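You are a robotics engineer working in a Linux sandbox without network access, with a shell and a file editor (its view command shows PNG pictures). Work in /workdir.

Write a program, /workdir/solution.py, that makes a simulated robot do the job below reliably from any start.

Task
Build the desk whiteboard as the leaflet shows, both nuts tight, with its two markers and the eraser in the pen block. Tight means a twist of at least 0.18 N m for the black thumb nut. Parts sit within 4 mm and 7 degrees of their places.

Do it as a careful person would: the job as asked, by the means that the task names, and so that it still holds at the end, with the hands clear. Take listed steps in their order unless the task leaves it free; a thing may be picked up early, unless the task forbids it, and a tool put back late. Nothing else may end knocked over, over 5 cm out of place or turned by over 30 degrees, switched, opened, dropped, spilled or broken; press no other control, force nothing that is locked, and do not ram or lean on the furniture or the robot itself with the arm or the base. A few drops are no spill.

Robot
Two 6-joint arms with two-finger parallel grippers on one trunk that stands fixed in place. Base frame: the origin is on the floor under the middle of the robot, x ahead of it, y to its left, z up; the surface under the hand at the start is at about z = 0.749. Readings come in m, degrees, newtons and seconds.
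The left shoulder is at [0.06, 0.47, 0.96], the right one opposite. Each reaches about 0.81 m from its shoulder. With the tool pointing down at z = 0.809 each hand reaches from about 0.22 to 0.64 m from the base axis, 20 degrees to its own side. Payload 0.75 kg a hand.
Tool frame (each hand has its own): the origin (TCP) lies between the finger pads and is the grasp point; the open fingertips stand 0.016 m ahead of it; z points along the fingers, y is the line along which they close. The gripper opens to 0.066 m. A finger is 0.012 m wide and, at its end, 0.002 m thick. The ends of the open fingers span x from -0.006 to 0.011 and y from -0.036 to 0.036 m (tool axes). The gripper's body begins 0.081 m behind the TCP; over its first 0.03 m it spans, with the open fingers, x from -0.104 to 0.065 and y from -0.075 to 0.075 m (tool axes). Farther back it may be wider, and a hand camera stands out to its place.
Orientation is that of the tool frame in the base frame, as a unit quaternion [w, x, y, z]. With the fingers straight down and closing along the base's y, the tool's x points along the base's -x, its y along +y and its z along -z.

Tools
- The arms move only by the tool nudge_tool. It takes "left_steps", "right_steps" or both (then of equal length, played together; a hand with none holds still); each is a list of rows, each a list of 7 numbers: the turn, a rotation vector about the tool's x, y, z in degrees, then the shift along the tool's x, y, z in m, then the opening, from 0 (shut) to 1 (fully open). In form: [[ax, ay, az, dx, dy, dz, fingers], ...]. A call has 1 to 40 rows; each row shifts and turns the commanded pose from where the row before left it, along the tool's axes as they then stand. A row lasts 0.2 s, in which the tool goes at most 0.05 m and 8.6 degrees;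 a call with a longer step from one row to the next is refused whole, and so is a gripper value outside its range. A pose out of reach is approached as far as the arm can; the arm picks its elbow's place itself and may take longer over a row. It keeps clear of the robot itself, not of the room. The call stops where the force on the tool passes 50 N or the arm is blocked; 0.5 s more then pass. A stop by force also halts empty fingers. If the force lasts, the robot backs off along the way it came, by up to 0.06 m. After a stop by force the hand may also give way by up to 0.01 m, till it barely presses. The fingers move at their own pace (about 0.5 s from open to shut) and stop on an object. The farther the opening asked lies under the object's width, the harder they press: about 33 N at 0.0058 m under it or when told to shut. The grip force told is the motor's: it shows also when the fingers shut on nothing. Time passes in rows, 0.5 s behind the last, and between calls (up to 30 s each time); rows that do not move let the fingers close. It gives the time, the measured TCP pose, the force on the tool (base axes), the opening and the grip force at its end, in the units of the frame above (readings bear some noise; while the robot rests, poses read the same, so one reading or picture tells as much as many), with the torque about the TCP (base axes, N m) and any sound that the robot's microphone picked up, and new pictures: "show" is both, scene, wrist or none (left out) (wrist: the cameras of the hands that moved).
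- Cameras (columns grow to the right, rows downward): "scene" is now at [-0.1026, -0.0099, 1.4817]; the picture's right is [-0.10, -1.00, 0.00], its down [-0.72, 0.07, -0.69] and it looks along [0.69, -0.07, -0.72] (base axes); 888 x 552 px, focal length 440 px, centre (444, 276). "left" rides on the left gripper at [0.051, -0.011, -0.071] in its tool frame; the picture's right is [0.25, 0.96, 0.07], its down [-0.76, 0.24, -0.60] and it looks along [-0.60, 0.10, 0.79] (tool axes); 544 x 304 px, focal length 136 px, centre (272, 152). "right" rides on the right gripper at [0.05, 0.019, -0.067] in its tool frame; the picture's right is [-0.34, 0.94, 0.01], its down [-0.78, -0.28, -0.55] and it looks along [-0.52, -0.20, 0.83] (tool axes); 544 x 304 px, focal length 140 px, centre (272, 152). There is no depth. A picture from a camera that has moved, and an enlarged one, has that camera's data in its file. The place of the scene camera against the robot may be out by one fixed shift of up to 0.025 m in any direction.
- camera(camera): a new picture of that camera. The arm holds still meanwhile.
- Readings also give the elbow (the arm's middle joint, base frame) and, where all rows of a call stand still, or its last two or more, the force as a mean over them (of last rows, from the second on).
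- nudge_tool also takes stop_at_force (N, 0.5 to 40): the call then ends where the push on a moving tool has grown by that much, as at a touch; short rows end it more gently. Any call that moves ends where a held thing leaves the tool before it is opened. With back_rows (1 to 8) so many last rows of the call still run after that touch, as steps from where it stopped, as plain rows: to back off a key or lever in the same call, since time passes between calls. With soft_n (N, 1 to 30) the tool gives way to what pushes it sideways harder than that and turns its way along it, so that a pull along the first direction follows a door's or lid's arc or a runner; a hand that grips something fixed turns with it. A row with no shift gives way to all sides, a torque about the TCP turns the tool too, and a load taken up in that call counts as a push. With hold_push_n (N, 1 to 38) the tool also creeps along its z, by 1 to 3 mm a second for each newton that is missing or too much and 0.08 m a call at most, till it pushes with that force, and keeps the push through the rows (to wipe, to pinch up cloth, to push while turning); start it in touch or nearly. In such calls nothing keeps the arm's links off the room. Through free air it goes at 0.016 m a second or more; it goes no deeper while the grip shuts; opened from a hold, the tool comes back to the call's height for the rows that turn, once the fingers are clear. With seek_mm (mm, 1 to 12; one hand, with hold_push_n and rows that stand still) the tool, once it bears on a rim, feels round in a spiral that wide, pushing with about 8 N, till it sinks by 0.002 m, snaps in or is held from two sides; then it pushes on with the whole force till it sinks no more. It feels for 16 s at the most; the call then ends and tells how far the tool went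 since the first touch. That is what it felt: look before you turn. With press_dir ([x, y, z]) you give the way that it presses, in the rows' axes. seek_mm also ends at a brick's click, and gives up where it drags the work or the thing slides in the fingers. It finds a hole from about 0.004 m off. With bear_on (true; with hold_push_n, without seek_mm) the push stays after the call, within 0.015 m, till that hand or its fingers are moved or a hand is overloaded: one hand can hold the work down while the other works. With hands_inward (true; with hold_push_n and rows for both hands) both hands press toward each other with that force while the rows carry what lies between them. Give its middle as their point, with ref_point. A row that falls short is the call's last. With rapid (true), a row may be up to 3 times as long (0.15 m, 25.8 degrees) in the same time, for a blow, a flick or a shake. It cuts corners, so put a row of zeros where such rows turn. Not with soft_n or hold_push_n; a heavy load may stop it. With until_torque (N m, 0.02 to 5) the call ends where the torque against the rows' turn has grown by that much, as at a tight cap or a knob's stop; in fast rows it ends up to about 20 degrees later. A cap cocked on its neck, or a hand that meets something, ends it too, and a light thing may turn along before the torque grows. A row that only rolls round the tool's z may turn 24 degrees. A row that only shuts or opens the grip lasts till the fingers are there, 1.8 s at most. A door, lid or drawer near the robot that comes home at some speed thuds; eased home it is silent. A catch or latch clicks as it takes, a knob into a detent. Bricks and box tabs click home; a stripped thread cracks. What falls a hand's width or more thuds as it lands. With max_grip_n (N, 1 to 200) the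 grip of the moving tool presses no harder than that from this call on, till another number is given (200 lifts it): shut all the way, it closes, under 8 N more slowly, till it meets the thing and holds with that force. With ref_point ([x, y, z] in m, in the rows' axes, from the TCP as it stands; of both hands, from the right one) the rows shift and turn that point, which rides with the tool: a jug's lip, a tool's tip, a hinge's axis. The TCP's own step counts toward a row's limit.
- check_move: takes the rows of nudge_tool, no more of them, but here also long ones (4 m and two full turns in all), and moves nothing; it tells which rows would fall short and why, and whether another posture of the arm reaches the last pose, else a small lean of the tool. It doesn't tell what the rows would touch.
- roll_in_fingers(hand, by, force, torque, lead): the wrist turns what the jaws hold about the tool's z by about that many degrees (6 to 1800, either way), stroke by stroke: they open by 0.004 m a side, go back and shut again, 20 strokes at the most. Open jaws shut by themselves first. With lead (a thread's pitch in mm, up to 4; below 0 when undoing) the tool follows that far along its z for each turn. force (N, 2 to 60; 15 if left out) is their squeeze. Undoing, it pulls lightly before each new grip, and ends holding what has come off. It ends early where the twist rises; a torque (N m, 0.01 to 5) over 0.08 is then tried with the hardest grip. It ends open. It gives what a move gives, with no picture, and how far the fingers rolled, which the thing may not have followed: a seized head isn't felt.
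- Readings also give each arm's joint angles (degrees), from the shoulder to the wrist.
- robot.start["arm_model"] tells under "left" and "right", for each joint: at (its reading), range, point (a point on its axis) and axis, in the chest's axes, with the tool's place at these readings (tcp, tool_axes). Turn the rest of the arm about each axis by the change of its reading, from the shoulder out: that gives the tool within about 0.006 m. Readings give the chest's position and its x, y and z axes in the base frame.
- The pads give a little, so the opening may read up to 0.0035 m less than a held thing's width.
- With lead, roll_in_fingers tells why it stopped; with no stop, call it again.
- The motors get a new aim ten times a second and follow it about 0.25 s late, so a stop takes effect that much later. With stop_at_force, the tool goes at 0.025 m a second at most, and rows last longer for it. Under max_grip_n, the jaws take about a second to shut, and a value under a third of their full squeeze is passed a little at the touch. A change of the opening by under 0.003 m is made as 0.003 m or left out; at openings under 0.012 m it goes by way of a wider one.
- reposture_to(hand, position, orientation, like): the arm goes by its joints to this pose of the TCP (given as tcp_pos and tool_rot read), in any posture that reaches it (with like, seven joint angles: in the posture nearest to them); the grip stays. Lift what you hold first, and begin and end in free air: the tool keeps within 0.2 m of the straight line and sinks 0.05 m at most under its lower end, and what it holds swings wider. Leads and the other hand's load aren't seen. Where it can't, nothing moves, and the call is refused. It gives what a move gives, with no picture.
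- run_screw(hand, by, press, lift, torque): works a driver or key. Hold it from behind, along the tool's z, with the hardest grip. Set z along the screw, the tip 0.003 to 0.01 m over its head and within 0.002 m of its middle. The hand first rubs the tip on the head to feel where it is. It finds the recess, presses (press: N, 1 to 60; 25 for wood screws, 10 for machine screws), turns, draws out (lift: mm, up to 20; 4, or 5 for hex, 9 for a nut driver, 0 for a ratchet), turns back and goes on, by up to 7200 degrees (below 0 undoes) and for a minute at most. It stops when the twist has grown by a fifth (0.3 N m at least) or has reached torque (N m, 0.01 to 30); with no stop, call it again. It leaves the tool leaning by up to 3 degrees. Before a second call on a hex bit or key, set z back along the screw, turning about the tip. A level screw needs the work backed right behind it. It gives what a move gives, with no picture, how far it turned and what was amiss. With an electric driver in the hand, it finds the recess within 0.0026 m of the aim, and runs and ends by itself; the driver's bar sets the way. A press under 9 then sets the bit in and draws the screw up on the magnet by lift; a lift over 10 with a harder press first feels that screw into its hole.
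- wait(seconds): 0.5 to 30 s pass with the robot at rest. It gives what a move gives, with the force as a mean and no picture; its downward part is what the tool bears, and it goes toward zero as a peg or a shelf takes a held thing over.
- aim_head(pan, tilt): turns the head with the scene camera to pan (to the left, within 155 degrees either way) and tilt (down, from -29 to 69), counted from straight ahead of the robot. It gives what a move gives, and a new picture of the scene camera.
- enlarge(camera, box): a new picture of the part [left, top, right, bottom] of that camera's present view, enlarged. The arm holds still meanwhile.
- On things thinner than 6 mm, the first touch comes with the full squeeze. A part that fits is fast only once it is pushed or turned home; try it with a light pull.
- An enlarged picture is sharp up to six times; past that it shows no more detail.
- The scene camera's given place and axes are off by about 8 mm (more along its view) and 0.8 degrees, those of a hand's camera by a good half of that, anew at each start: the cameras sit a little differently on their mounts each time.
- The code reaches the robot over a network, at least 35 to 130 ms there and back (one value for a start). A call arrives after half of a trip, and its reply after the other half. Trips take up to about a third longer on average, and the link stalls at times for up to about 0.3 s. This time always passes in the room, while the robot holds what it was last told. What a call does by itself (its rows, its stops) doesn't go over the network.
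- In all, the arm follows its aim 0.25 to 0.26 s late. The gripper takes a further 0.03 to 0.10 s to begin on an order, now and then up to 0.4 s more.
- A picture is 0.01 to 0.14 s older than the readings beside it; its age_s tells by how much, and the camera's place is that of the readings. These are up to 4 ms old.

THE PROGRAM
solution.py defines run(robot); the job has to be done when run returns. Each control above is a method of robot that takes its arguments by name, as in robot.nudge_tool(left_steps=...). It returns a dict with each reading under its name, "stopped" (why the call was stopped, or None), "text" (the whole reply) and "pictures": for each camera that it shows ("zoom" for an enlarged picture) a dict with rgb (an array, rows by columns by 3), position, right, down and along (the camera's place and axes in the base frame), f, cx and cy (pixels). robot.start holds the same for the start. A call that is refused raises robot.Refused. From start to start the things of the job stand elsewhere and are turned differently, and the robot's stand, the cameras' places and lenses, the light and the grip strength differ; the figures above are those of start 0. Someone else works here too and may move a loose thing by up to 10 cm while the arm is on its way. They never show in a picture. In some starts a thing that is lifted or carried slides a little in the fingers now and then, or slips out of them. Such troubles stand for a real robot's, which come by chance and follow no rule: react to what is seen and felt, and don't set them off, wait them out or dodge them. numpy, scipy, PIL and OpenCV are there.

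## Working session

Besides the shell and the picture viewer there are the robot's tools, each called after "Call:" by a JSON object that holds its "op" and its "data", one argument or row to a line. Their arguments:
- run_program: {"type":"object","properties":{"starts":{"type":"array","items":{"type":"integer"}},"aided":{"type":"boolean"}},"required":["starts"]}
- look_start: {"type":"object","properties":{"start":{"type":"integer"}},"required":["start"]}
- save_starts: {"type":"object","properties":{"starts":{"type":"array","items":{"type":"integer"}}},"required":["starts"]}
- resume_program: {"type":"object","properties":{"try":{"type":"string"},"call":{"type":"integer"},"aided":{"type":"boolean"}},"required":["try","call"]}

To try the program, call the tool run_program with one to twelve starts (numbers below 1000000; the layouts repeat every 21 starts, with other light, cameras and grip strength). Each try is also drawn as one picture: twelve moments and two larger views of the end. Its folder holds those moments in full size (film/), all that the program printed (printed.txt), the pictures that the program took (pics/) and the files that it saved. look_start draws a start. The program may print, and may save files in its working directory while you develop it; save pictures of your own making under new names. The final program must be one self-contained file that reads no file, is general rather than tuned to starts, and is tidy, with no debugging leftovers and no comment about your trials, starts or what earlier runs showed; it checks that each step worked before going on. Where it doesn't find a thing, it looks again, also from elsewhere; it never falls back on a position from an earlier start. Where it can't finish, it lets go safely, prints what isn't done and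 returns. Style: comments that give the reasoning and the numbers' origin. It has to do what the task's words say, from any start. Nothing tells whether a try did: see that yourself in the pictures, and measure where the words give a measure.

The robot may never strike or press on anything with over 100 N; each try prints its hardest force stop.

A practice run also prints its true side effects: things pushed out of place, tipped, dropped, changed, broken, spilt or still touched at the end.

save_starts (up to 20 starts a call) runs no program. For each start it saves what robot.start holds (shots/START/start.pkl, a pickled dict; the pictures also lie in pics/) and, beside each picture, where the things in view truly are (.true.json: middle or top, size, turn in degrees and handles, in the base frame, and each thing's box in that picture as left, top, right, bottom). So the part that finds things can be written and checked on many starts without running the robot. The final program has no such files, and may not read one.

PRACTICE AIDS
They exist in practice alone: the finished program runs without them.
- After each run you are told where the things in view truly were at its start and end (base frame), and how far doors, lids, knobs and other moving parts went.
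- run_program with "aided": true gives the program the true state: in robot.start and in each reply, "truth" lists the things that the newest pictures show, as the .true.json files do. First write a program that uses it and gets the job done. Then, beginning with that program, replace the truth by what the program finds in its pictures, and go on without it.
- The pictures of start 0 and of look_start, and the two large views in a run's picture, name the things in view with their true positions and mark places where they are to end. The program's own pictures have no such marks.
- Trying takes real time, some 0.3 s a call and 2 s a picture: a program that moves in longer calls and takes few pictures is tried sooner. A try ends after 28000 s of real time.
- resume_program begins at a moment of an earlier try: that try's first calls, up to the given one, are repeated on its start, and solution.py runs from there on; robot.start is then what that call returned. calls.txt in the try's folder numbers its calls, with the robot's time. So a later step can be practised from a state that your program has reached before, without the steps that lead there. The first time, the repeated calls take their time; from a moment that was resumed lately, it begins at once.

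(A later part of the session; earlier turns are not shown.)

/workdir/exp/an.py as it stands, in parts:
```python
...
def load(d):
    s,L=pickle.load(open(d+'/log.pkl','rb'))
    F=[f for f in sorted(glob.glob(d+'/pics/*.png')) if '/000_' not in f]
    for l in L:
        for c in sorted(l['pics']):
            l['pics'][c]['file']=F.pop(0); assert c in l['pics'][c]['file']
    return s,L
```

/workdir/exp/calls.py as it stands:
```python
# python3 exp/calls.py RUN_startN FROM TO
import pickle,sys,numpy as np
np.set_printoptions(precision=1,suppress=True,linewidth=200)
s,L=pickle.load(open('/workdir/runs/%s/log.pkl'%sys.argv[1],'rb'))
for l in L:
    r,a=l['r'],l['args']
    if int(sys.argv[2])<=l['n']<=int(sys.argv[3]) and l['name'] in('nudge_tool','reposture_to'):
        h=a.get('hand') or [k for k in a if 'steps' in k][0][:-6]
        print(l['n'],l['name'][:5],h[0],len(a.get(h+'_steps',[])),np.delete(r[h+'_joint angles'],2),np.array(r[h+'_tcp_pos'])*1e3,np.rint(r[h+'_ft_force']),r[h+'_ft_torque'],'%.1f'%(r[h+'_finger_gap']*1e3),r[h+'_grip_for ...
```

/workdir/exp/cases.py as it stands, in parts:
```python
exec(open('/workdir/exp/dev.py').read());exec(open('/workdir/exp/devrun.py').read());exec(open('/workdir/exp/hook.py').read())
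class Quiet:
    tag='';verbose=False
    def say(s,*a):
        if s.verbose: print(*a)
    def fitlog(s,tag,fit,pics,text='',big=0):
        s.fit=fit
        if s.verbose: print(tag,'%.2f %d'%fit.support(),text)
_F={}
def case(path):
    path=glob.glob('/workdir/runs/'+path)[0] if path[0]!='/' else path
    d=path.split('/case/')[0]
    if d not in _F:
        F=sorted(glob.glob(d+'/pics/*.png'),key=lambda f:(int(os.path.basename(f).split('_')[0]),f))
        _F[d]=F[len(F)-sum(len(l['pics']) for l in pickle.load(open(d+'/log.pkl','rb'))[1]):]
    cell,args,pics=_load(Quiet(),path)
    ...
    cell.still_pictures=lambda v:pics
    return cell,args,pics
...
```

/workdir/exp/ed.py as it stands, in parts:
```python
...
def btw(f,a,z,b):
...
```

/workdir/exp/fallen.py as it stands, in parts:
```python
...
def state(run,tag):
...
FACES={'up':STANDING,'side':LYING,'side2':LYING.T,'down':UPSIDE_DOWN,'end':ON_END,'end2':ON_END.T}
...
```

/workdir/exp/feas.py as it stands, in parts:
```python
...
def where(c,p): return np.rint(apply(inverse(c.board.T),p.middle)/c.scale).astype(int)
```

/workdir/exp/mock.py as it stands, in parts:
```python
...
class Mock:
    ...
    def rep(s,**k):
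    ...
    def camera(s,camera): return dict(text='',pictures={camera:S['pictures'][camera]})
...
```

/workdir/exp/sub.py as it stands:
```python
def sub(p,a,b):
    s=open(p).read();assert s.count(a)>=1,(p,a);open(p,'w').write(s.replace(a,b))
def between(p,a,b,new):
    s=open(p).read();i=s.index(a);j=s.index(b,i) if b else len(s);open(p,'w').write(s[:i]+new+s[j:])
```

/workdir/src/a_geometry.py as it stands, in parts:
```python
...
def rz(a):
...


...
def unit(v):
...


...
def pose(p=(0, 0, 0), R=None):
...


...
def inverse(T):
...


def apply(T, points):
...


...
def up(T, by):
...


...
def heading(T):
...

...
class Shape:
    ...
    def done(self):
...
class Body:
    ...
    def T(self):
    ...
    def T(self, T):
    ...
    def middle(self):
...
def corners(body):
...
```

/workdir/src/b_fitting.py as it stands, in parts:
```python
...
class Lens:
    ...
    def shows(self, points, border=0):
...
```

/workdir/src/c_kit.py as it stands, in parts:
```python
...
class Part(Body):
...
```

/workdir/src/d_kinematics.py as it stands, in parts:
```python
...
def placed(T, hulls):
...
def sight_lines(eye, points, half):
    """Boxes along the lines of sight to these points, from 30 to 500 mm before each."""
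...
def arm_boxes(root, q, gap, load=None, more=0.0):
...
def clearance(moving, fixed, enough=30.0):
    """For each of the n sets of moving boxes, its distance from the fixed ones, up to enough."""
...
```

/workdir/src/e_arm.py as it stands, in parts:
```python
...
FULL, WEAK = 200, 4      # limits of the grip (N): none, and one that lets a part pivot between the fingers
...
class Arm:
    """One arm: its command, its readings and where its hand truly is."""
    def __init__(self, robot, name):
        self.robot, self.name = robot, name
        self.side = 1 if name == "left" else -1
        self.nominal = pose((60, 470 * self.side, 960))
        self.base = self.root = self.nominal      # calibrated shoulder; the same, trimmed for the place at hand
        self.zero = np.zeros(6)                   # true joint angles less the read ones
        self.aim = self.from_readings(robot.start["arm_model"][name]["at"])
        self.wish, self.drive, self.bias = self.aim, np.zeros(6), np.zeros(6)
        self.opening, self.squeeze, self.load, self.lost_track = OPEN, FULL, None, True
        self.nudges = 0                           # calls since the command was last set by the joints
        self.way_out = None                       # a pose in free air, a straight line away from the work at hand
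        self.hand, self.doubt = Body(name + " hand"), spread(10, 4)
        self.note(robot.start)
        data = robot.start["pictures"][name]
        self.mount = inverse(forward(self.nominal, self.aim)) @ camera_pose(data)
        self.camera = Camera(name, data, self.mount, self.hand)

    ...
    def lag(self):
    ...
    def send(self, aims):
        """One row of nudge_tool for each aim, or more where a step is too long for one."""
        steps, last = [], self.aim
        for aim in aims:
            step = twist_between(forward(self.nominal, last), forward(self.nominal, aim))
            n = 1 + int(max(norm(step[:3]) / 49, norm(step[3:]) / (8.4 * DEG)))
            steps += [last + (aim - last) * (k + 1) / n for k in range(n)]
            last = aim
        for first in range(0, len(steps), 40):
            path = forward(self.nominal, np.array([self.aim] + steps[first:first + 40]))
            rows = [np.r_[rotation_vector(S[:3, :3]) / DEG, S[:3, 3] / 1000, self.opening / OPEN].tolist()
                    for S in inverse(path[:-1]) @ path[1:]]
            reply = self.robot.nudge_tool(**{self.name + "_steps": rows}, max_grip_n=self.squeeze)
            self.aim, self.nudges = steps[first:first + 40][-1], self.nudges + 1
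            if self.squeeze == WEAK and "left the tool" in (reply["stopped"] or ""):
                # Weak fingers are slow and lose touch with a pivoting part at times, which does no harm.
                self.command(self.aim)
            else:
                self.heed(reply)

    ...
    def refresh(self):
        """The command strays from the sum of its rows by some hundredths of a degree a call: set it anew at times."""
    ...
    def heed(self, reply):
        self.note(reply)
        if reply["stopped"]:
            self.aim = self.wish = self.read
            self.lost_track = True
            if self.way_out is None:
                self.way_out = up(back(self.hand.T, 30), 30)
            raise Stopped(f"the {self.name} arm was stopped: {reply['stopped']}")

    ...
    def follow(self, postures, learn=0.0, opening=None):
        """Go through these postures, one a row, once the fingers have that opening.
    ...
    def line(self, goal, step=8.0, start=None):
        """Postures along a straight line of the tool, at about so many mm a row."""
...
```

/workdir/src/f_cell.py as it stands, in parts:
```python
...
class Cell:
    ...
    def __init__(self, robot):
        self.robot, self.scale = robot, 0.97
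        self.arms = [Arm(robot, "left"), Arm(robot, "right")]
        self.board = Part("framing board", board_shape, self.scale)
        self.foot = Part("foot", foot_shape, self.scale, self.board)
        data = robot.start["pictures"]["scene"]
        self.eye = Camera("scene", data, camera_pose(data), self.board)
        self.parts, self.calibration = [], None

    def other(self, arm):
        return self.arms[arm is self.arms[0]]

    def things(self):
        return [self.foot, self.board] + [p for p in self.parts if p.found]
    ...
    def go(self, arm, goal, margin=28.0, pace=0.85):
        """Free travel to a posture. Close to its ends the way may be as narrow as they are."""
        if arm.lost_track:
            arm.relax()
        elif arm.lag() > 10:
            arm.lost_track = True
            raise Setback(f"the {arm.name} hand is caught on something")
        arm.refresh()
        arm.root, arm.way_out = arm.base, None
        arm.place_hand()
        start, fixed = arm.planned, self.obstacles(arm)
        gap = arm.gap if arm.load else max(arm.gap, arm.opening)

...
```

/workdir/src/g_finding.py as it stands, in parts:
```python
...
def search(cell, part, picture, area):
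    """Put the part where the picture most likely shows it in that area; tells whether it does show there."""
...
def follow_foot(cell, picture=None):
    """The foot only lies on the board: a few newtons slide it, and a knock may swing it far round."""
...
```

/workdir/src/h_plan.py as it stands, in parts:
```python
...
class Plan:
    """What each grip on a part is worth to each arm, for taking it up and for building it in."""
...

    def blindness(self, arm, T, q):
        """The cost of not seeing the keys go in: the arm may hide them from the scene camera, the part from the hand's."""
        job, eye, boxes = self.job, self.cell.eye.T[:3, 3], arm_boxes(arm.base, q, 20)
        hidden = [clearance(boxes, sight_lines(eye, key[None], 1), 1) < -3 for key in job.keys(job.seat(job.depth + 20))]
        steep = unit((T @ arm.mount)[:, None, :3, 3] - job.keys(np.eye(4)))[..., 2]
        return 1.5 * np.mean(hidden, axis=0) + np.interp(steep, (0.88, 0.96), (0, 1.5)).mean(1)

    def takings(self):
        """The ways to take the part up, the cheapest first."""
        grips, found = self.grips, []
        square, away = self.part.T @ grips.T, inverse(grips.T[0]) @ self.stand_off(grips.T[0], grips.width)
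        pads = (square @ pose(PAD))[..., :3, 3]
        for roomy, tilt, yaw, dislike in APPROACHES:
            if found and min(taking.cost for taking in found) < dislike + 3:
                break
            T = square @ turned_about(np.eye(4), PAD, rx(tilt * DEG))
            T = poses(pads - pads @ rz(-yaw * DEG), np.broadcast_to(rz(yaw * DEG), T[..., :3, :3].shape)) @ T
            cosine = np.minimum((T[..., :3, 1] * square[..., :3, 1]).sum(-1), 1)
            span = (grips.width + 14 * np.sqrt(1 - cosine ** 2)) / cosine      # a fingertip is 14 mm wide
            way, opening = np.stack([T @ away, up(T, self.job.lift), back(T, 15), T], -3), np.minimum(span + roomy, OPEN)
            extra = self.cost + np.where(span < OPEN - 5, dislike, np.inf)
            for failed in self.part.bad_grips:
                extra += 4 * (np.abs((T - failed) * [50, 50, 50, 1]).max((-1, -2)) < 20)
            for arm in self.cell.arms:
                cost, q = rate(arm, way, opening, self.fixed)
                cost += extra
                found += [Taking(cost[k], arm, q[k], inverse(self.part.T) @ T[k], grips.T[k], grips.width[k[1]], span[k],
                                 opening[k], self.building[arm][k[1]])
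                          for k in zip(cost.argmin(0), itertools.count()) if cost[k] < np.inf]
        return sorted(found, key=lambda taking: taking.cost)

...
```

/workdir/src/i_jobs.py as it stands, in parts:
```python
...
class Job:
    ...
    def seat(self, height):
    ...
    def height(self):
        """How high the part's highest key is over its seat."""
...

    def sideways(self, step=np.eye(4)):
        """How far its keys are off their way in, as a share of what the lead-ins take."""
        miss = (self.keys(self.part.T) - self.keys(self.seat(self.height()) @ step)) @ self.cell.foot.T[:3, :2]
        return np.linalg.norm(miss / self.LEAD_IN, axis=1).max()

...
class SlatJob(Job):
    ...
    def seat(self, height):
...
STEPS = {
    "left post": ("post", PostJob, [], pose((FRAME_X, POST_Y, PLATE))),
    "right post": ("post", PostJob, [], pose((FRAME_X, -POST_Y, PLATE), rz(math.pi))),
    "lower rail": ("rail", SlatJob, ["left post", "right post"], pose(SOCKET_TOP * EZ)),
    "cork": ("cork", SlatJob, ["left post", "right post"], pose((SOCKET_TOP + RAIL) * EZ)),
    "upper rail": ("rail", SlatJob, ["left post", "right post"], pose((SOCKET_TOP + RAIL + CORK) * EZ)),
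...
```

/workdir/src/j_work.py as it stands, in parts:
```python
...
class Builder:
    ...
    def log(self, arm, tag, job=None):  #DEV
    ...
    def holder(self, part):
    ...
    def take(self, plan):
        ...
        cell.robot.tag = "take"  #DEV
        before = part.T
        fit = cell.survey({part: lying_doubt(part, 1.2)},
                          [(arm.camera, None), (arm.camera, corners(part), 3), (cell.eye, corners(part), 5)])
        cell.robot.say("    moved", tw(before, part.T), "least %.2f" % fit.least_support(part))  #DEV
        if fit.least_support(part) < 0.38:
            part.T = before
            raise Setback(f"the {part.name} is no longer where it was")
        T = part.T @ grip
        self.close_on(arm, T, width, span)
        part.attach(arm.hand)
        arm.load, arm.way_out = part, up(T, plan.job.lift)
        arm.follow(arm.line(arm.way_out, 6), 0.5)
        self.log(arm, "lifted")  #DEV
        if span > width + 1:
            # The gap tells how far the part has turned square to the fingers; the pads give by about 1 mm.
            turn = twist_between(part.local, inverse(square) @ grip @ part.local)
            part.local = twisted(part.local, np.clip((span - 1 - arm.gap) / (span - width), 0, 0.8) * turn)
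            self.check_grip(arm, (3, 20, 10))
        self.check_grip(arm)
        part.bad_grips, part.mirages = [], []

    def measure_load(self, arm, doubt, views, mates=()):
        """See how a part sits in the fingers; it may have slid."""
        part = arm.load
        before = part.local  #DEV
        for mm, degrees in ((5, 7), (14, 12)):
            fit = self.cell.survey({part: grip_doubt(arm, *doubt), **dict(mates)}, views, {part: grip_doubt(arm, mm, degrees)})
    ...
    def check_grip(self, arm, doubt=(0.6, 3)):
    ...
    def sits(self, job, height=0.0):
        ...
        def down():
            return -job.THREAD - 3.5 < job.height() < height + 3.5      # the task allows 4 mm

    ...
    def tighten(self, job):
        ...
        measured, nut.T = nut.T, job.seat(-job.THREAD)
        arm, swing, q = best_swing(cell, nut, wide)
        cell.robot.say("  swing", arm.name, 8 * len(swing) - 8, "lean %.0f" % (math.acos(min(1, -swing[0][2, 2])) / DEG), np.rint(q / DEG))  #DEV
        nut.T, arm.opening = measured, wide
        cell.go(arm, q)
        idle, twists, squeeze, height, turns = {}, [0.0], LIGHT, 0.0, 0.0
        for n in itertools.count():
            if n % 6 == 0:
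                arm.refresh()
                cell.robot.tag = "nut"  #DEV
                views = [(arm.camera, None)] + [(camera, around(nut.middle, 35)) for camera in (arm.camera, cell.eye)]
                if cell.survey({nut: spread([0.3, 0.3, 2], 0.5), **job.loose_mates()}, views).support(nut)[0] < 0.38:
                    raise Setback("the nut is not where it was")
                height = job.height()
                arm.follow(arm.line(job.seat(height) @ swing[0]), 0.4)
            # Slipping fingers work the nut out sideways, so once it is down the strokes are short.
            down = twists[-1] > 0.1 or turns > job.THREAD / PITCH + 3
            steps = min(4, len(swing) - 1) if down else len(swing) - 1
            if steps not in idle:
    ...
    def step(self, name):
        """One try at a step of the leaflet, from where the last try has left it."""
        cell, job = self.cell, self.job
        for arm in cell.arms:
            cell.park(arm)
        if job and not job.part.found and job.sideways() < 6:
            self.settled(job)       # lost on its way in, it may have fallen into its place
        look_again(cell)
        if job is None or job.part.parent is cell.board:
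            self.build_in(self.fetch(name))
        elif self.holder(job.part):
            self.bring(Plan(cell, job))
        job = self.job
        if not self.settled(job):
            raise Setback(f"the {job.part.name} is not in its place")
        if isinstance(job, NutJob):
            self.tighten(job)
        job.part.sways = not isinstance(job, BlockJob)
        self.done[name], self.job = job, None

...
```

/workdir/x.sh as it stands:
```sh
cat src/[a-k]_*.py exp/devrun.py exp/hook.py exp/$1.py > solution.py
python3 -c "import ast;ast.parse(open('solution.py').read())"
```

```bash
cd /workdir; awk '/^\[(1519|152[4-9]|1612|1617) /' runs/037_start124/out.txt | grep -v fit | cut -c1-200; python3 exp/calls.py 037_start124 1506 1520; awk '/^\[13(2[0-9]|3[0-9]|6[5-9]|7[0-4]) |^\[14[0-7][0-9] /' runs/037_start124/out.txt | grep "turns\|foot" | sed 's/ w[0-9]* c[0-9]*//' | cut -c1-170;  python3 exp/calls.py 037_start124 1372 1376;  python3 exp/calls.py 037_start124 1423 1427
```

```text
[1519 t2703 w4151 c207]     near err [ 2.9   2.76 -2.   -0.33  0.36  0.16] F [27. 11.  8.] M [-0.15  0.2  -0.02] gap 24.4 h 14.7 keys [2.29 3.05 0.  ]
[1524 t2707 w4158 c207]     arrive [ 2.32  1.49  0.91  0.27 -0.12 -0.3 ] bias [ 0.04  1.2  -1.2   0.09  0.9  -0.04]
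[1525 t2709 w4159 c207]     arrive [ 2.76  1.29  3.66  0.25 -0.63  0.07] bias [ 0.04  1.2  -1.2   0.09  0.97 -0.07]
[1526 t2710 w4161 c207]     arrive [ 2.94  1.58  2.33  0.09 -0.76  0.15] bias [ 0.08  1.2  -1.2   0.01  0.92 -0.09]
[1527 t2712 w4162 c207]     arrive [ 2.2   0.77  3.03  0.16 -0.44  0.11] bias [ 0.07  1.2  -1.2   0.01  1.04 -0.14]
[1528 t2714 w4163 c207]     arrive [ 3.05  1.25  3.07  0.27 -0.74 -0.19] bias [ 0.08  1.2  -1.2  -0.03  1.01 -0.07]
[1528 t2714 w4163 c207]     entry err [ 3.05  1.25  3.07  0.27 -0.74 -0.19] F [26. 10.  6.] M [0.   0.26 0.03] gap 24.4 h 12.8 keys [3.09 1.88 0.  ]
[1529 t2716 w4166 c207]     to 0 err [ 3.12  1.68  6.64  0.35 -1.12 -0.13] F [25.  9.  7.] M [-0.07  0.25  0.01] gap 24.4 h 6.6 keys [3.23 2.36 0.  ]
[1612 t2828 w4367 c214]     near err [ 0.06  0.12  0.25  0.07 -0.18  0.29] F [10.  4. -0.] M [ 0.02 -0.26 -0.07] gap 23.7 h 16.9 keys [0.11 0.17 0.  ]
[1617 t2832 w4373 c215]     arrive [ 0.33 -0.42  1.15  0.17  0.04 -0.09] bias [-0.   -0.09  0.21  0.01 -0.08 -0.08]
[1617 t2832 w4373 c215]     entry err [ 0.33 -0.42  1.15  0.17  0.04 -0.09] F [25.  9.  6.] M [0.01 0.29 0.07] gap 23.7 h 10.8 keys [ 0.37 -0.29  0.  ]
1506 nudge r 7 [ 42.9  25.4 105.4 -10.9  42.2  65.9] [ 396.2 -192.7  812.6] [-1. -0. -8.] [0.15, -0.19, 0.04] 24.4 31.9
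1510 nudge r 19 [21.7 38.4 36.2  5.6 91.1  3.4] [ 583.9 -240.8 1045.1] [-22.  -9.  -9.] [0.02, -0.28, -0.06] 24.4 32.3
1519 nudge r 8 [21.6 38.2 40.5  5.7 87.5  3.4] [ 586.5 -240.4 1025.1] [27. 11.  8.] [-0.15, 0.2, -0.02] 24.4 31.8
[1321 t2183]     turns 9 sq 17 h -5.0 twist 0.040 err [-0.46  1.97 -1.29  0.19  0.26  0.22] F [-16.   8.   2.] M [0.01 0.03 0.36] gap 24.6
[1325 t2205]     turns 9 sq 17 h -5.0 twist -0.010 err [ 0.84  3.48 -0.4   0.14  0.26  0.43] F [-17.   8.   3.] M [0.04 0.08 0.31] gap 24.1
[1329 t2226]     turns 9 sq 17 h -5.0 twist 0.120 err [1.99 4.13 1.45 0.13 0.1  0.55] F [-16.   8.   2.] M [0.03 0.07 0.44] gap 23.9
[1332 t2241]     turns 4 sq 17 h -5.0 twist 0.000 err [-1.6  -0.03  0.73 -0.14  0.04  0.21] F [ 9. -9. -6.] M [-0.15 -0.16  0.15] gap 39.9
[1334 t2252]     turns 4 sq 21 h -5.0 twist 0.110 err [ 3.13  4.89  1.08 -0.26  0.42  0.68] F [ 12. -10.  -7.] M [-0.25 -0.12  0.26] gap 23.1
[1336 t2262]     turns 4 sq 27 h -5.0 twist 0.080 err [ 3.26  4.8   0.6  -0.5   0.33  0.66] F [ 12. -12.  -7.] M [-0.27 -0.07  0.23] gap 23.1
[1365 t2390]     turns 9 sq 17 h -5.0 twist 0.060 err [ 0.71 -0.57  0.13 -0.28 -0.19 -0.04] F [-15.   8.   2.] M [0.07 0.09 0.38] gap 24.6
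[1403 t2446]     turns 7 sq 17 h -5.3 twist 0.000 err [ 0.21 -0.45  0.38  0.11 -0.17 -0.16] F [-20.   9.  -1.] M [-0.03 -0.17  0.23] gap 39.9
[1405 t2461]     turns 7 sq 17 h -5.3 twist 0.120 err [-0.59 -1.88 -0.16  0.11  0.07 -0.39] F [-21.  10.  -1.] M [ 0.05 -0.23  0.35] gap 24.6
[1407 t2473]     turns 4 sq 17 h -5.0 twist 0.000 err [-0.4  -0.46  0.44  0.22 -0.23 -0.21] F [10. -8. -3.] M [-0.08 -0.32  0.04] gap 40.5
[1409 t2484]     turns 4 sq 21 h -5.0 twist -0.010 err [-0.97 -1.31  0.16 -0.   -0.22 -0.14] F [ 18. -15.   0.] M [0.3  0.18 0.03] gap 24.6
[1411 t2496]     turns 7 sq 17 h -5.0 twist 0.170 err [-0.93 -1.6  -0.51  0.07 -0.03 -0.07] F [-20.  12.  -1.] M [ 0.05 -0.21  0.4 ] gap 24.6
[1413 t2509]     turns 4 sq 21 h -5.0 twist 0.120 err [-2.02 -1.41  0.28  0.31 -0.03 -0.09] F [ 6. -6. -2.] M [-0.06 -0.35  0.16] gap 24.6
[1415 t2520]     turns 4 sq 27 h -5.0 twist 0.140 err [-0.36 -1.62 -0.87 -0.03  0.25 -0.05] F [ 20. -17.   0.] M [0.28 0.04 0.18] gap 24.4
[1417 t2530]     turns 4 sq 33 h -5.0 twist 0.100 err [-0.89 -1.04 -1.07 -0.15  0.12 -0.15] F [11. -8. -2.] M [-0.33 -0.2   0.14] gap 23.9
[1435 t2556]     foot [ 5.46  0.41 -2.11] [ 9.01 -0.18 -3.74] 0.73
[1436 t2556]     foot [-0.43  0.05 -0.  ] [ 8.58 -0.13 -3.75] 0.79
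[1455 t2576]     turns 5 sq 17 h -5.3 twist 0.000 err [ 0.08 -0.26 -0.7  -0.05  0.05  0.22] F [-19.  10.  -2.] M [-0.03 -0.2   0.17] gap 39.9
[1457 t2587]     turns 5 sq 17 h -5.3 twist 0.120 err [-1.52 -0.31 -0.09  0.37 -0.05  0.03] F [-20.  10.   0.] M [ 0.05 -0.27  0.29] gap 24.6
[1459 t2596]     turns 4 sq 17 h -5.0 twist 0.000 err [-0.41  0.51 -0.68  0.    0.13  0.28] F [-18.  10.  -2.] M [-0.04 -0.29  0.18] gap 40.5
[1461 t2606]     turns 4 sq 21 h -5.0 twist 0.150 err [ 0.17 -0.27 -0.33 -0.1   0.51  0.27] F [-19.  11.   0.] M [-0.01 -0.22  0.33] gap 24.6
[1463 t2615]     turns 4 sq 27 h -5.0 twist 0.180 err [-0.05 -0.13  0.02 -0.37  0.25  0.24] F [-18.  10.  -0.] M [-0.02 -0.24  0.36] gap 24.4
[1465 t2624]     turns 4 sq 33 h -5.0 twist 0.270 err [-0.03 -0.34 -0.12 -0.15  0.71  0.2 ] F [-17.  11.   0.] M [-0.01 -0.25  0.45] gap 24.1
[1467 t2634]     turns 4 sq 42 h -5.0 twist 0.240 err [-0.52 -0.38 -0.09 -0.43  0.51  0.5 ] F [-18.  10.  -0.] M [ 0.01 -0.22  0.42] gap 24.1
[1469 t2644]     turns 4 sq 52 h -5.0 twist 0.240 err [-0.32 -0.54 -0.76 -0.22  0.59  0.58] F [-17.   9.  -1.] M [-0.07 -0.25  0.42] gap 24.1
[1477 t2657]     turns 4 sq 65 h -5.5 twist 0.260 err [ 1.73  1.31  0.45 -0.62  0.31  0.46] F [-14.   7.  -0.] M [ 0.02 -0.24  0.44] gap 23.9
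1373 nudge l 2 [ 53.1  55.2  52.1  79.7 -55.6 -68.5] [599.9  20.7 987.7] [ 12. -14.  -2.] [-0.15, 0.18, -0.26] 40.5 0.0
1374 nudge l 40 [ 30.7  44.7  72.2 -44.8 -39.4  40.2] [ 615.4   36.1 1005.9] [-0.  1.  0.] [0.13, 0.0, -0.04] 0.0 24.9
1376 repos l 0 [ 30.7  44.7  72.2 -44.8 -39.4  40.3] [ 615.6   36.2 1006. ] [ 5. -2. -2.] [-0.21, -0.15, -0.21] 0.0 24.6
1424 nudge l 4 [ 47.8  49.9  40.6 -43.2  44.1  56. ] [ 607.5    7.5 1002. ] [ 20. -22.  -0.] [0.12, 0.22, 0.22] 39.9 0.1
1425 nudge l 33 [ 30.8  46.9  45.8  47.7  38.4 -54.7] [ 624.6   26.9 1016.8] [-13.   8.  -3.] [-0.19, -0.1, 0.16] 0.0 7.4
1427 repos l 0 [ 30.8  46.9  45.8  47.4  38.5 -54.4] [ 624.5   27.3 1016.7] [-11.   6.  -4.] [-0.18, -0.13, 0.22] 0.0 6.9
```

```bash
cd /workdir; python3 - <<'E'
import pickle,numpy as np,re,glob
np.set_printoptions(precision=1,suppress=True)
s,L=pickle.load(open('/workdir/runs/037_start124/log.pkl','rb'))
for l in L:
    if l['n'] in(1200,1373,1374,1375,1380,1424,1425,1426,1432,1480) and 'right_tcp_pos' in l['r']: print(l['n'],np.array(l['r']['right_tcp_pos'])*1e3,end='; ')
print()
for f in sorted(glob.glob('runs/03[2-9]_*/out.txt')):
    o=[];T=[]
    for l in open(f):
        m=re.search(r'swing (\w)\w+ (\d+) lean (\d+)',l)
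        if m: T=[];o.append([m[1]+m[2]+'/'+m[3],T])
        m=re.search(r'sq (\d+) h \S+ twist (\S+)',l)
        if m: T.append('%s:%d'%(m[1],100*float(m[2])))
    if o: print(f[5:17],' | '.join(a+' n%d '%len(T)+' '.join(T[-4:]) for a,T in o))
E
```

```text
1200 [ 383.6 -529.6 1135.7]; 1373 [ 382.6 -529.4 1135. ]; 1374 [ 383.  -529.5 1135.2]; 1375 [ 383.  -529.4 1135.2]; 1424 [ 382.9 -529.4 1135.1]; 1425 [ 382.9 -529.4 1135.1]; 1426 [ 382.9 -529.4 1135.1]; 1480 [ 382.9 -529.4 1135. ]; 
032_start103 l24/45 n26 27:30 27:27 33:21 42:-14 | l72/90 n23 17:6 17:32 17:0 17:53 | r80/15 n28 17:2 17:31 17:0 17:48
032_start87/ l80/15 n34 17:6 17:5 17:35 17:0 | l80/15 n5 17:17 17:0 21:43 21:47 | r80/30 n38 21:43 21:28 27:44 27:60
033_start93/ l80/30 n32 21:45 21:27 27:44 27:37 | r112/15 n23 17:28 17:0 21:40 21:31
033_start98/ l56/45 n39 21:6 21:6 21:40 21:61
034_start102 l80/15 n32 17:21 17:0 21:54 21:39 | r64/15 n39 17:23 17:0 21:34 21:37
035_start111 l120/15 n20 17:24 17:0 21:45 21:36 | r48/45 n46 21:34 21:19 27:41 27:43
035_start118 l64/30 n33 17:0 21:28 27:61 27:47 | r72/30 n29 17:15 17:0 21:38 21:43
035_start122 l56/45 n39 17:0 21:26 27:32 27:41 | r64/15 n20 42:12 52:-1 52:11 65:-1 | r64/15 n23 33:23 42:18 52:24 65:20
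035_start86/ l72/30 n27 17:0 17:1 17:5 17:5 | l64/30 n15 17:24 17:0 21:34 21:39 | r72/15 n41 21:45 21:26 27:65 27:56
035_start95/ l72/30 n35 21:13 27:26 33:43 33:44 | r80/30 n30 21:22 27:17 33:38 33:37
035_start96/ l64/15 n42 52:9 52:2 52:14 65:2 | l64/15 n10 21:30 21:26 27:46 27:40 | r128/15 n28 27:31 27:28 33:53 33:55
037_start105 l72/30 n41 17:0 21:25 27:42 27:42 | r136/0 n28 21:7 27:18 33:32 33:36
037_start112 l56/30 n42 17:19 17:0 21:51 21:31 | r56/45 n43 17:0 21:16 27:42 27:45
037_start113 r72/30 n33 17:7 17:39 17:0 17:34 | r136/0 n22 17:22 21:27 27:54 27:52
037_start117 l88/30 n47 17:18 21:25 27:36 27:36 | r128/15 n25 17:21 17:0 21:35 21:32
037_start123 l80/15 n35 27:13 33:28 42:30 42:33 | r72/15 n40 21:11 27:18 33:39 33:40
037_start124 l72/90 n38 17:7 17:3 17:6 17:6 | l56/60 n8 17:17 21:12 27:14 33:10 | l40/60 n9 33:27 42:24 52:24 65:26 | r64/15 n43 17:0 21:14 27:31 27:35
037_start127 l72/45 n30 17:0 21:27 27:34 27:34 | r64/30 n35 17:0 21:18 27:42 27:38
```

```bash
cd /workdir; python3 - <<'E'
import pickle,numpy as np,re,glob
np.set_printoptions(precision=1,suppress=True)
s,L=pickle.load(open('/workdir/runs/037_start124/log.pkl','rb'))
for l in L:
    if l['n'] in(1372,1373,1374,1375,1380,1424,1425,1426,1432,1480) and 'right_tcp_pos' in l['r']: print(l['n'],l['r']['right_ft_force'],l['r']['right_ft_torque'])
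print([(l['n'],l['name'][0]) for l in L if 1000<l['n']<1520 and (l['args'].get('hand')=='right' or 'right_steps' in l['args'])])
E
awk '/^\[(1498|150[3-6]) /' runs/037_start124/out.txt | grep -v fit | cut -c1-200; python3 exp/calls.py 037_start124 1491 1505
```

```text
1372 [6.1, -1.5, 3.1] [-0.07, -0.05, -0.01]
1373 [6.9, -1.5, 2.6] [-0.08, -0.06, -0.06]
1374 [4.2, -1.6, 4.8] [0.05, 0.22, 0.04]
1375 [3.2, -1.9, 3.8] [0.02, 0.23, 0.02]
1424 [2.7, -0.7, 3.4] [0.04, 0.23, 0.02]
1425 [3.7, -0.8, 2.8] [0.02, 0.24, -0.01]
1426 [3.2, -0.9, 3.1] [0.0, 0.28, 0.03]
1480 [2.3, -0.6, 3.6] [0.04, 0.22, 0.01]
[(1006, 'n'), (1007, 'n'), (1008, 'n'), (1009, 'n'), (1010, 'r'), (1011, 'n'), (1027, 'n'), (1035, 'n'), (1036, 'n'), (1045, 'n'), (1046, 'n'), (1047, 'n'), (1048, 'n'), (1052, 'n'), (1053, 'n'), (1058, 'n'), (1063, 'n'), (1064, 'n'), (1069, 'n'), (1070, 'n'), (1071, 'n'), (1072, 'n'), (1073, 'r'), (1074, 'n'), (1088, 'n'), (1094, 'n'), (1103, 'n'), (1104, 'n'), (1105, 'n'), (1106, 'n'), (1110, 'n'), (1119, 'n'), (1124, 'n'), (1125, 'n'), (1130, 'n'), (1131, 'n'), (1132, 'n'), (1133, 'r'), (1134, 'n'), (1135, 'n'), (1141, 'n'), (1142, 'n'), (1147, 'n'), (1148, 'n'), (1149, 'n'), (1150, 'n'), (1154, 'n'), (1159, 'n'), (1164, 'n'), (1165, 'n'), (1170, 'n'), (1171, 'n'), (1172, 'n'), (1173, 'r'), (1174, 'n'), (1379, 'n'), (1492, 'n'), (1498, 'n'), (1503, 'n'), (1504, 'n'), (1505, 'n'), (1506, 'n'), (1510, 'n'), (1519, 'n')]
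[1498 t2682 w4126 c205]     pre err [ 0.24  0.18 -2.85 -0.32  0.52  0.28] F [-2. -3.  4.] M [ 0.08  0.02 -0.07] gap 40.9
[1503 t2686 w4130 c205]     near err [0.71 0.71 1.59 0.05 0.23 0.23] F [2. 2. 5.] M [-0.13  0.22 -0.08] gap 40.9
[1504 t2687 w4130 c205]     at err [ 0.09  0.58 -0.39 -0.06  0.18  0.14] F [-8. -7.  4.] M [-0.17  0.21 -0.11] gap 40.9
[1505 t2688 w4132 c205]     shut on 25.5 err [ 1.84  1.15 -0.75  0.21 -0.15 -0.09] F [-7. -8.  4.] M [ 0.13 -0.02 -0.07] gap 24.4
[1506 t2690 w4135 c205]     lifted err [ 0.09  0.18 -2.24 -0.02  0.29 -0.02] F [-1. -0. -8.] M [ 0.15 -0.19  0.04] gap 24.4
1492 nudge r 13 [ 16.3  23.8 102.6  47.5  57.4  94.5] [ 443.6 -228.4  876.8] [ 2. -0.  4.] [-0.04, 0.15, 0.23] 65.9 0.0
1498 nudge r 17 [ 43.9  24.7 104.3  -9.6  46.5  64.8] [ 386.5 -189.2  821.4] [-2. -3.  4.] [0.08, 0.02, -0.07] 40.9 0.0
1503 nudge r 5 [ 43.4  25.9 106.3 -11.5  40.9  66.9] [ 392.  -191.7  805.8] [2. 2. 5.] [-0.13, 0.22, -0.08] 40.9 0.1
1504 nudge r 5 [ 43.   29.1 106.  -12.7  38.2  68.1] [ 397.2 -193.2  784.6] [-8. -7.  4.] [-0.17, 0.21, -0.11] 40.9 0.0
1505 nudge r 2 [ 42.9  29.2 105.9 -13.   37.8  68.6] [ 399.1 -192.8  784.2] [-7. -8.  4.] [0.13, -0.02, -0.07] 24.4 32.0
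```

```bash
cd /workdir; for d in runs/03[2-5]_*; do echo -n "${d#runs/}: "; awk '/=====/{st=$6" "$7} /SETBACK|CRASH/{sub(/^.*SETBACK /,""); sub(/ [a-z_]*:[0-9]* <.*/,""); sub(/stopped in row.*hand.: /,""); sub(/; the commanded.*/,""); print st": "$0}' $d/out.txt | uniq | head -4 | tr '\n' ';'; echo; done; grep -B12 "seated.*h 7\.[67]" runs/03*/out.txt | grep -v "fit\|usual\|foot\|evid" | cut -c1-220 | head -12
```

```text
032_start103: : the left hand's camera does not make out the board;left nut: the fingers are off the nut;
032_start87: upper rail: it found no way there; nothing moved;left nut: the left arm was stopped: the held thing left the tool;red marker: the red marker does not go in;
033_start93: sign : it found no way there; nothing moved;blue marker: the blue marker is not to be made out in the fingers;
033_start98: right post: the post is not where it was seen;right nut: the nut does not go in;right nut: the nut is not in its place;right nut: no grip on the nut leads to its place;
034_start102: right nut: no grip on the nut leads to its place;right nut: the nut is not where it was seen;block : the left arm was stopped: the held thing left the tool;block : no grip on the block leads to its place;
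035_start106: upper rail: the rail is not in its place;upper rail: the rail is not where it was seen;upper rail: the rail is not to be found;
035_start111: eraser : the right hand is caught on something;
035_start118: : the nut is not where it was seen;
035_start122: right nut: the nut does not come tight;
035_start86: left nut: the fingers are off the nut;
035_start91: sign : no grip on the sign leads to its place;
035_start95: 
035_start96: bar : the left arm was stopped: the held thing left the tool;left nut: the nut does not come tight;block : no grip on the block leads to its place;
runs/035_start106/out.txt-[506 t672 w1001 c89]     to 16 err [ 2.08 -2.17  1.19 -0.19 -0.12  0.13] F [-7. -9.  6.] M [-0.03  0.33  0.23] gap 12.2 h 17.5 keys [ 1.86 -2.11 -0.7   2.26 -2.09  0.02]
runs/035_start106/out.txt-[508 t673 w1004 c89]     splay 7.7
runs/035_start106/out.txt-[510 t677 w1013 c89]     open err [ 0.1  -0.18  0.01  0.25  0.03  0.02] F [2. 2. 1.] M [-0.02  0.34  0.08] gap 21.2
runs/035_start106/out.txt-[517 t687 w1026 c89]     crept
runs/035_start106/out.txt-[521 t688 w1030 c90]   seated [-0.35  0.02  1.47  0.46  0.39 -0.17] h 2.3 sup 0 least 0.00
runs/035_start106/out.txt:[522 t688 w1031 c90]   seated [-0.07  0.17  6.52  0.57 -0.16  0.01] h 7.6 sup 0 least 0.00
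runs/035_start106/out.txt-Setback: the rail is not in its place
runs/035_start106/out.txt-[522 t688 w1031 c90] SETBACK the rail is not in its place step:2804 < <lambda>:2908 < persist:2871
runs/035_start106/out.txt-[530 t694 w1037 c91]   seated [-0.4  -0.48  1.51  0.19  0.14 -0.35] h 1.9 sup 0 least 0.00
runs/035_start106/out.txt:[531 t694 w1038 c91]   seated [-0.02  0.65  6.48  0.65 -0.08  0.1 ] h 7.7 sup 0 least 0.00
```

```bash
cd /workdir; cat exp/fallen.py | head -40; cat exp/ed.py; ls runs/037_start112/state_*
```

```text
exec(open('/workdir/exp/cases.py').read())
def state(run,tag):
    return _load(Quiet(),glob.glob('/workdir/runs/%s/state_%s_*.pkl'%(run,tag.replace(' ','_')))[0])
FACES={'up':STANDING,'side':LYING,'side2':LYING.T,'down':UPSIDE_DOWN,'end':ON_END,'end2':ON_END.T}
USE={'post':'side side2 end end2','rail':'up side','cork':'side','panel':'side','bar':'up side down','sign':'side down','nut':'up side down','block':'up side side2 down','eraser':'up side down end','blue marker':'side'}
def drop(cell,part,R,near=6):
    while 1:
        xyz=RANDOM.uniform((-210,-330,0),(30,330,0))*cell.scale-EZ*(part.shape.corners@R[2]).min()
        Rr=rz(RANDOM.uniform(-3.2,3.2))@R;xyz[:2]-=(Rr@part.shape.middle)[:2]
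        T=cell.board.T@pose(xyz,Rr)
        if clearance(placed(up(T,3),part.shape.hulls),cell.obstacles(without=[part]))[0]>1: part.T=T;return
if __name__=='__main__':
  names=list(STEPS);N=int(sys.argv[2])
  for name in sys.argv[3].split(',') if len(sys.argv)>3 else ['right post','upper rail','cork','bar','sign','right nut','block','eraser','blue marker']:
    b=state(sys.argv[1],names[names.index(name)-1]);cell=b.cell
    kind,Kind,mates,place=STEPS[name];mates=[b.done[m].part for m in mates] or [cell.foot]
    part=[p for p in cell.parts if p.name==kind and p.parent is cell.board][0];part.found=True
    plan=Plan(cell,Kind(cell,part,mates,place))
    for f in USE[kind].split():
        out=[];t0=time.time()
        for _ in range(N):
            drop(cell,part,FACES[f]);t=plan.takings();c=plan.first_grip()[0]
            out.append('%.0f/%.0f'%(t[0].cost if t else np.inf,c))
        print(name,f,' '.join(out),'%.1fs'%((time.time()-t0)/N),flush=True)
exec(open('/workdir/exp/sub.py').read())
import re
def rep(f,a,b):
    p='/workdir/src/'+f+'.py';s=open(p).read();assert s.count(a)==1,(f,a,s.count(a));open(p,'w').write(s.replace(a,b))
def btw(f,a,z,b):
    p='/workdir/src/'+f+'.py';s=open(p).read();assert s.count(a)==1,(f,a,s.count(a));i=s.index(a);j=s.index(z,i+1);open(p,'w').write(s[:i]+b+s[j:])
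runs/037_start112/state_bar_731.pkl
runs/037_start112/state_block_1329.pkl
runs/037_start112/state_cal_80.pkl
runs/037_start112/state_cork_434.pkl
runs/037_start112/state_left_nut_1043.pkl
runs/037_start112/state_left_post_141.pkl
runs/037_start112/state_lower_rail_341.pkl
runs/037_start112/state_panel_623.pkl
runs/037_start112/state_right_nut_1245.pkl
runs/037_start112/state_right_post_226.pkl
runs/037_start112/state_sign_806.pkl
runs/037_start112/state_upper_rail_528.pkl
```

```bash
cd /workdir; cat > exp/moved.py <<'E'
# feasibility of a taking after someone moved the part by 50..100 mm
exec(open('/workdir/exp/fallen.py').read().split("if __name__")[0])
Arm.nudges=0
names=list(STEPS);rng=np.random.default_rng(1);tot=collections.Counter();bad=collections.defaultdict(list);t0=time.time()
for run in sorted(glob.glob('/workdir/runs/03[57]_*')):
  run=os.path.basename(run)
  for name in ('sign','left nut','right nut','block','eraser'):
    try: b=state(run,names[names.index(name)-1])
    except IndexError: continue
    cell=b.cell;kind,Kind,mates,place=STEPS[name];mates=[b.done[m].part for m in mates] or [cell.foot]
    ps=[p for p in cell.parts if p.name==kind and p.parent is cell.board and p.found]
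    if not ps: continue
    part=ps[0];plan=Plan(cell,Kind(cell,part,mates,place));L0=part.local
    R0=min(FACES.values(),key=lambda R:-R[2]@L0[2,:3]);R0=rz(heading(pose(R=L0[:3,:3]@R0.T)))@R0
    for n in range(4):
      for _ in range(100):
        d=rng.uniform(50,100)*rz(rng.uniform(0,7))[:,0];R=rz(rng.uniform(-.6,.6))@R0
        m=apply(L0,part.shape.middle)+d;L=pose(m-R@part.shape.middle,R);c=apply(L,part.shape.corners)
        on=-220*cell.scale<m[0]<100*cell.scale and abs(m[1])<380*cell.scale
        part.local=up(L,-c[:,2].min()-(0 if on else 9*cell.scale))
        if corners(part)[:,0].min()>215 and clearance(placed(up(part.T,3),part.shape.hulls),plan.fixed)[0]>1: break
      t=plan.takings();tot[kind]+=1
      if not t: bad[kind].append('%s(%.0f,%.0f|%.0f,%.0f)'%(run[9:],*m[:2],*part.middle[:2]))
for k in tot: print(k,len(bad[k]),'/',tot[k],' '.join(bad[k]))
print(time.time()-t0)
E
OMP_NUM_THREADS=1 python3 exp/moved.py
```

```text
sign 4 / 56 111(165,-256|709,-140) 111(38,-204|578,-100) 111(142,-330|693,-216) 111(137,-225|679,-112)
nut 3 / 104 118(89,-147|632,-180) 118(118,-173|665,-203) 105(114,-141|577,-230)
block 0 / 52 
eraser 2 / 48 112(204,-197|787,-162) 112(159,-198|741,-165)
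40.451040744781494
```

```bash
cd /workdir; grep -n "def apply" -A4 src/a_geometry.py; grep -n "class Lens" -A42 src/*.py | cut -d- -f3- ; grep -n "def follow_foot" -A28 src/g_finding.py | cut -d- -f2-
```

```text
73:def apply(T, points):
74-    return np.asarray(points) @ T[:3, :3].T + T[:3, 3]
75-
76-
77-def shifted(T, by):
src/b_fitting.py:17:class Lens:
    def __init__(self, data, camera):
        self.camera = camera
        self.f = data["f"]
        self.centre = np.array([data["cx"], data["cy"]]) - 0.5     # pixel middles lie at halves
        self.size = np.array(data["rgb"].shape[1::-1])

    def project(self, points):
        q = apply(inverse(self.camera.T), points)
        return self.centre + self.f * q[..., :2] / np.maximum(q[..., 2:], 1e-3), q[..., 2]

    def shows(self, points, border=0):
        uv, depth = self.project(points)
        return (depth > 10) & (uv > border).all(-1) & (uv < self.size - 1 - border).all(-1)

    def rays(self, uv):
        q = (np.asarray(uv, float) - self.centre) / self.f
        return np.concatenate([q, np.ones_like(q[..., :1])], -1) @ self.camera.T[:3, :3].T

    def on_level(self, uv, z):
        eye, ray = self.camera.T[:3, 3], self.rays(uv)
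        return eye + ray * (z - eye[2]) / np.minimum(ray[..., 2:], -1e-3)


class Camera(Body):
    def __init__(self, name, data, T, parent):
        super().__init__(name, None, T, parent)
        self.lens = Lens(data, self)
        self.cast = np.array([-0.12, -0.04, 4.75])      # the framing board's tones in it; measured when it shows


class Picture(Lens):
    def __init__(self, data, camera):
        super().__init__(data, camera)
        self.rgb = np.ascontiguousarray(data["rgb"], np.float32)
        self.smooth = cv2.GaussianBlur(self.rgb, (0, 0), 0.7)
        # Most of a picture is plain, so the median slope measures its grain.
        slope = np.linalg.norm(self.smooth[::3, 2:] - self.smooth[::3, :-2], axis=2)
        self.grain = float(np.median(slope)) + 0.5

    def sample(self, uv, image=None):
        flat = np.asarray(uv, np.float32).reshape(-1, uv.shape[-2], 2)
        out = cv2.remap(self.smooth if image is None else image, flat, None, cv2.INTER_LINEAR,
284:def follow_foot(cell, picture=None):
    """The foot only lies on the board: a few newtons slide it, and a knock may swing it far round."""
    def support(mm, degrees, tries):
        return Fit([picture], [foot], cell.occluders(), {foot: sliding(mm, degrees)}, tries=tries, spacing=6).support()[0]

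    foot, before = cell.foot, cell.foot.T
    picture = picture or cell.snap(cell.eye, around(corners(foot), 10))
    found = [(support(3, 1.2, 12), foot.T)]
    if found[0][0] < 0.5:
        foot.T = before
        picture = cell.snap(cell.eye, around(corners(foot), 130))
        for xy, R in [(before[:2, 3], before[:3, :3]), *foot_guesses(picture, 60)]:
            foot.T = pose((*xy, before[2, 3]), R)
            support(12, 4, 30)
            found.append((support(3, 1.2, 12) - 0.05, foot.T))
    best, foot.T = max(found, key=lambda option: option[0])
    cell.robot.say("    foot", tw(before, foot.T)[[0, 1, 5]], tw(cell.board.T, foot.T)[[0, 1, 5]], *("%.2f" % f[0] for f in found))  #DEV
    if best < 0.35:
        foot.T = before
        raise Setback("the foot is not to be made out")


def find_board(cell):
    """Find the foot; the board's own edges then place the scene camera against it."""
    picture, told, fixtures = cell.snap(cell.eye), cell.eye.T, [cell.foot, cell.board]
    for xy, R in foot_guesses(picture, 30):
        cell.board.T = pose((*xy, 749 + BOARD), R)
        cell.eye.T = told
        for seen, share in (([cell.foot], 1), ([cell.foot], 0.5), (fixtures, 0.4), (fixtures, 0.2)):
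```

```bash
cd /workdir; cp -r src bak/src_run037; cat > /tmp/e.py <<'E'
exec(open('/workdir/exp/ed.py').read())
rep('i_jobs','''    def sideways(self, step''','''    def apparent_height(self):
        """The same from the scene camera alone. It judges depth badly, so each key is taken to be over its seat."""
        seats = self.keys(self.seat(0))
        miss, sight = self.keys(self.part.T) - seats, seats - self.cell.eye.T[:3, 3]
        return (miss[:, 2] - sight[:, 2] * (miss * sight)[:, :2].sum(1) / (sight * sight)[:, :2].sum(1)).max()

    def sideways(self, step''')
rep('j_work','''            return -job.THREAD - 3.5 < job.height() < height + 3.5      # the task allows 4 mm''',
'''            # The task allows 4 mm.
            return any(-job.THREAD - 3.5 < seen < height + 3.5 for seen in (job.height(), job.apparent_height()))''')
rep('e_arm','''        self.nudges = 0                           # calls since the command was last set by the joints
''','''        self.nudges = 0                           # calls since the command was last set by the joints
        self.twin = None                          # the other arm
''')
rep('e_arm','''            if self.squeeze == WEAK and''','''            if reply["stopped"]:
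                self.twin.nudges = math.inf       # a stop also moves its command, to where it has sagged
            if self.squeeze == WEAK and''')
rep('f_cell','''        self.board = Part("framing''','''        self.arms[1].twin, self.arms[0].twin = self.arms
        self.board = Part("framing''')
rep('f_cell','''    def other(self, arm):
        return self.arms[arm is self.arms[0]]

''','')
for f in ('f_cell','g_finding','h_plan','j_work'):
    p='/workdir/src/%s.py'%f;s=open(p).read();open(p,'w').write(re.sub(r'(?:self\.cell|cell|self)\.other\((\w+)\)',r'\1.twin',s))
rep('f_cell','elif arm.lag() > 10:','elif arm.lag() > 14:')
btw('h_plan','    def blindness','    def takings','''    def blindness(self, arm, T, q):
        """The cost of not seeing the keys go in.

        The arm may hide them from the scene camera. For the hand's camera they may lie behind the part, or out of view."""
        job, eye, boxes = self.job, self.cell.eye.T[:3, 3], arm_boxes(arm.base, q, 20)
        hidden = np.array([clearance(boxes, sight_lines(eye, key[None], 1), 1) < -3
                           for key in job.keys(job.seat(job.depth + 20))]).T
        keys, cameras = job.keys(np.eye(4)), T @ arm.mount
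        shown = np.array([arm.camera.lens.shows(apply(arm.camera.T @ view, keys), 15) for view in inverse(cameras)])
        lost = np.where(shown, np.interp(unit(cameras[:, None, :3, 3] - keys)[..., 2], (0.88, 0.96), (0, 1)), 1)
        return (1.5 * hidden + 1.5 * lost + 3 * hidden * lost).mean(1)

''')
rep('j_work','''        self.check_grip(arm)
        part.bad_grips''','''        self.check_grip(arm)
        # If it has slid in the fingers, it is not yet out of its holder.
        short = lowest + plan.job.lift - corners(part)[:, 2].min()
        if short > 10:
            arm.way_out = up(arm.way_out, min(short, 40))
            arm.follow(arm.line(arm.way_out, 6))
            self.check_grip(arm)
        part.bad_grips''')
rep('j_work','''        T = part.T @ grip
        self.close_on''','''        T, lowest = part.T @ grip, corners(part)[:, 2].min()
        self.close_on''')
rep('j_work','job.sideways() < 6:','job.sideways() < 25:')
rep('j_work','''                arm.refresh()
                cell.robot.tag = "nut"''','''                arm.refresh()
                follow_foot(cell)
                cell.robot.tag = "nut"''')
E
python3 /tmp/e.py; grep -n "other(" src/*.py exp/*.py | cut -c1-120 | head; sh x.sh full; cat exp/mock.py | head -70 | cut -c1-200
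```

```text
exp/e12.py:9:        c.park(c.other(a))
# kinematic stand-in: python3 exp/mock.py START  (runs solution.py with blind fits)
import sys,os,pickle,glob
N=int(sys.argv[1]);n=N%100;os.makedirs('/tmp/mock%d'%N,exist_ok=True);os.chdir('/tmp/mock%d'%N)
exec(compile(open('/workdir/solution.py').read(),'/workdir/solution.py','exec'))
MOCK=True
S=pickle.load(open('/workdir/shots/%d/start.pkl'%n,'rb'))
s0,L0=pickle.load(open('/workdir/data/col/%d/log.pkl'%(42+n%21),'rb'));TR=[]
for r in [s0]+[l['r'] for l in L0]:
    for t in r.get('truth',[]):
        if 'size' in t and not any(t['name']==u['name'] and t['centre']==u['centre'] for u in TR): TR.append(t)
if N>=100:
    import copy;TR=copy.deepcopy(TR);G=np.random.default_rng(N);f=copy.deepcopy([t for t in TR if 'foot' in t['name']][0])
    while 1:
        x,y,a=G.uniform((.435,-.165,-7),(.58,.135,7));da=a-f['yaw']-90
        C=[np.r_[x,y,0]+rz(da*DEG)@(np.array(t['centre'])-[*f['centre'][:2],0]) for t in TR]
        if all(.225<c[0]<.7 for c,t in zip(C,TR) if t['name'] in KIND): break
    for t,c in zip(TR,C): t['centre']=c.tolist();t['yaw']+=da
    open('pose','w').write('%.0f,%.0f,%.0f'%(x*1e3,y*1e3,a))
S['truth']=TR
class Mock:
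    class Refused(Exception): pass
    def __init__(s):
        s.start=S;s.A={k:Arm(s,k) for k in ('left','right')};s.q={k:a.aim for k,a in s.A.items()};s.g={k:.066 for k in s.A};s.t=0;s.r=dict(s.q)
    def rep(s,**k):
        r=dict(stopped=None,text='',t=s.t,truth=TR,pictures={});r.update(k)
        for h,a in s.A.items():
            T=forward(a.nominal,s.r[h]);x,y,z,w=Rotation.from_matrix(T[:3,:3]).as_quat()
            r.update({h+'_tcp_pos':T[:3,3]/1e3,h+'_tool_rot':[w,x,y,z],h+'_joint angles':a.to_readings(s.r[h]),h+'_finger_gap':s.g[h],h+'_ft_force':[0,0,0],h+'_ft_torque':[0,0,0]})
        return r
    def to(s,h,q): s.q[h]=q;g=burden(q);m=q+SAG*g;B=STICK+RUB*abs(g);s.r[h]=np.clip(s.r[h],m-B,m+B)
    def nudge_tool(s,**k):
        for h,a in s.A.items():
            for r in k.get(h+'_steps',[]):
                assert norm(r[:3])<8.6 and norm(r[3:6])<.05 and 0<=r[6]<=1,r
                s.to(h,backward(a.nominal,forward(a.nominal,s.q[h])@pose(np.array(r[3:6])*1e3,rotation(np.array(r[:3])*DEG)),np.sign(s.q[h][4])));s.t+=.2
                s.g[h]=max(r[6]*.066,WIDTH.get(h,0)/1e3)
        s.t+=.6;return s.rep()
    def reposture_to(s,hand,position,orientation,like): s.to(hand,s.A[hand].from_readings(like));s.t+=1.5;return s.rep()
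    def aim_head(s,**k): return s.rep(pictures=S['pictures'])
    def wait(s,seconds): s.t+=seconds;return s.rep()
    def camera(s,camera): return dict(text='',pictures={camera:S['pictures'][camera]})
    def enlarge(s,camera,box):
        p=dict(S['pictures'][camera]);z=p['rgb'].shape[1]/(box[2]-box[0]);p.update(f=p['f']*z,cx=(p['cx']-box[0])*z,cy=(p['cy']-box[1])*z);return dict(text='',pictures={'zoom':p})
WIDTH={}
def _search(self,reach): self.offsets=np.zeros((len(self.uv),5));self.trust=np.full((len(self.uv),5),.75)
Probes.search=_search;colour_share=lambda *a:1
Logged.fitlog=lambda s,tag,fit,pics,text='':s.say('  fit',tag,fit and fit.support(),text)
Logged.checkpoint=lambda *a:None
if os.path.exists('/workdir/exp/mockx.py'): exec(open('/workdir/exp/mockx.py').read())
run(Mock())
```

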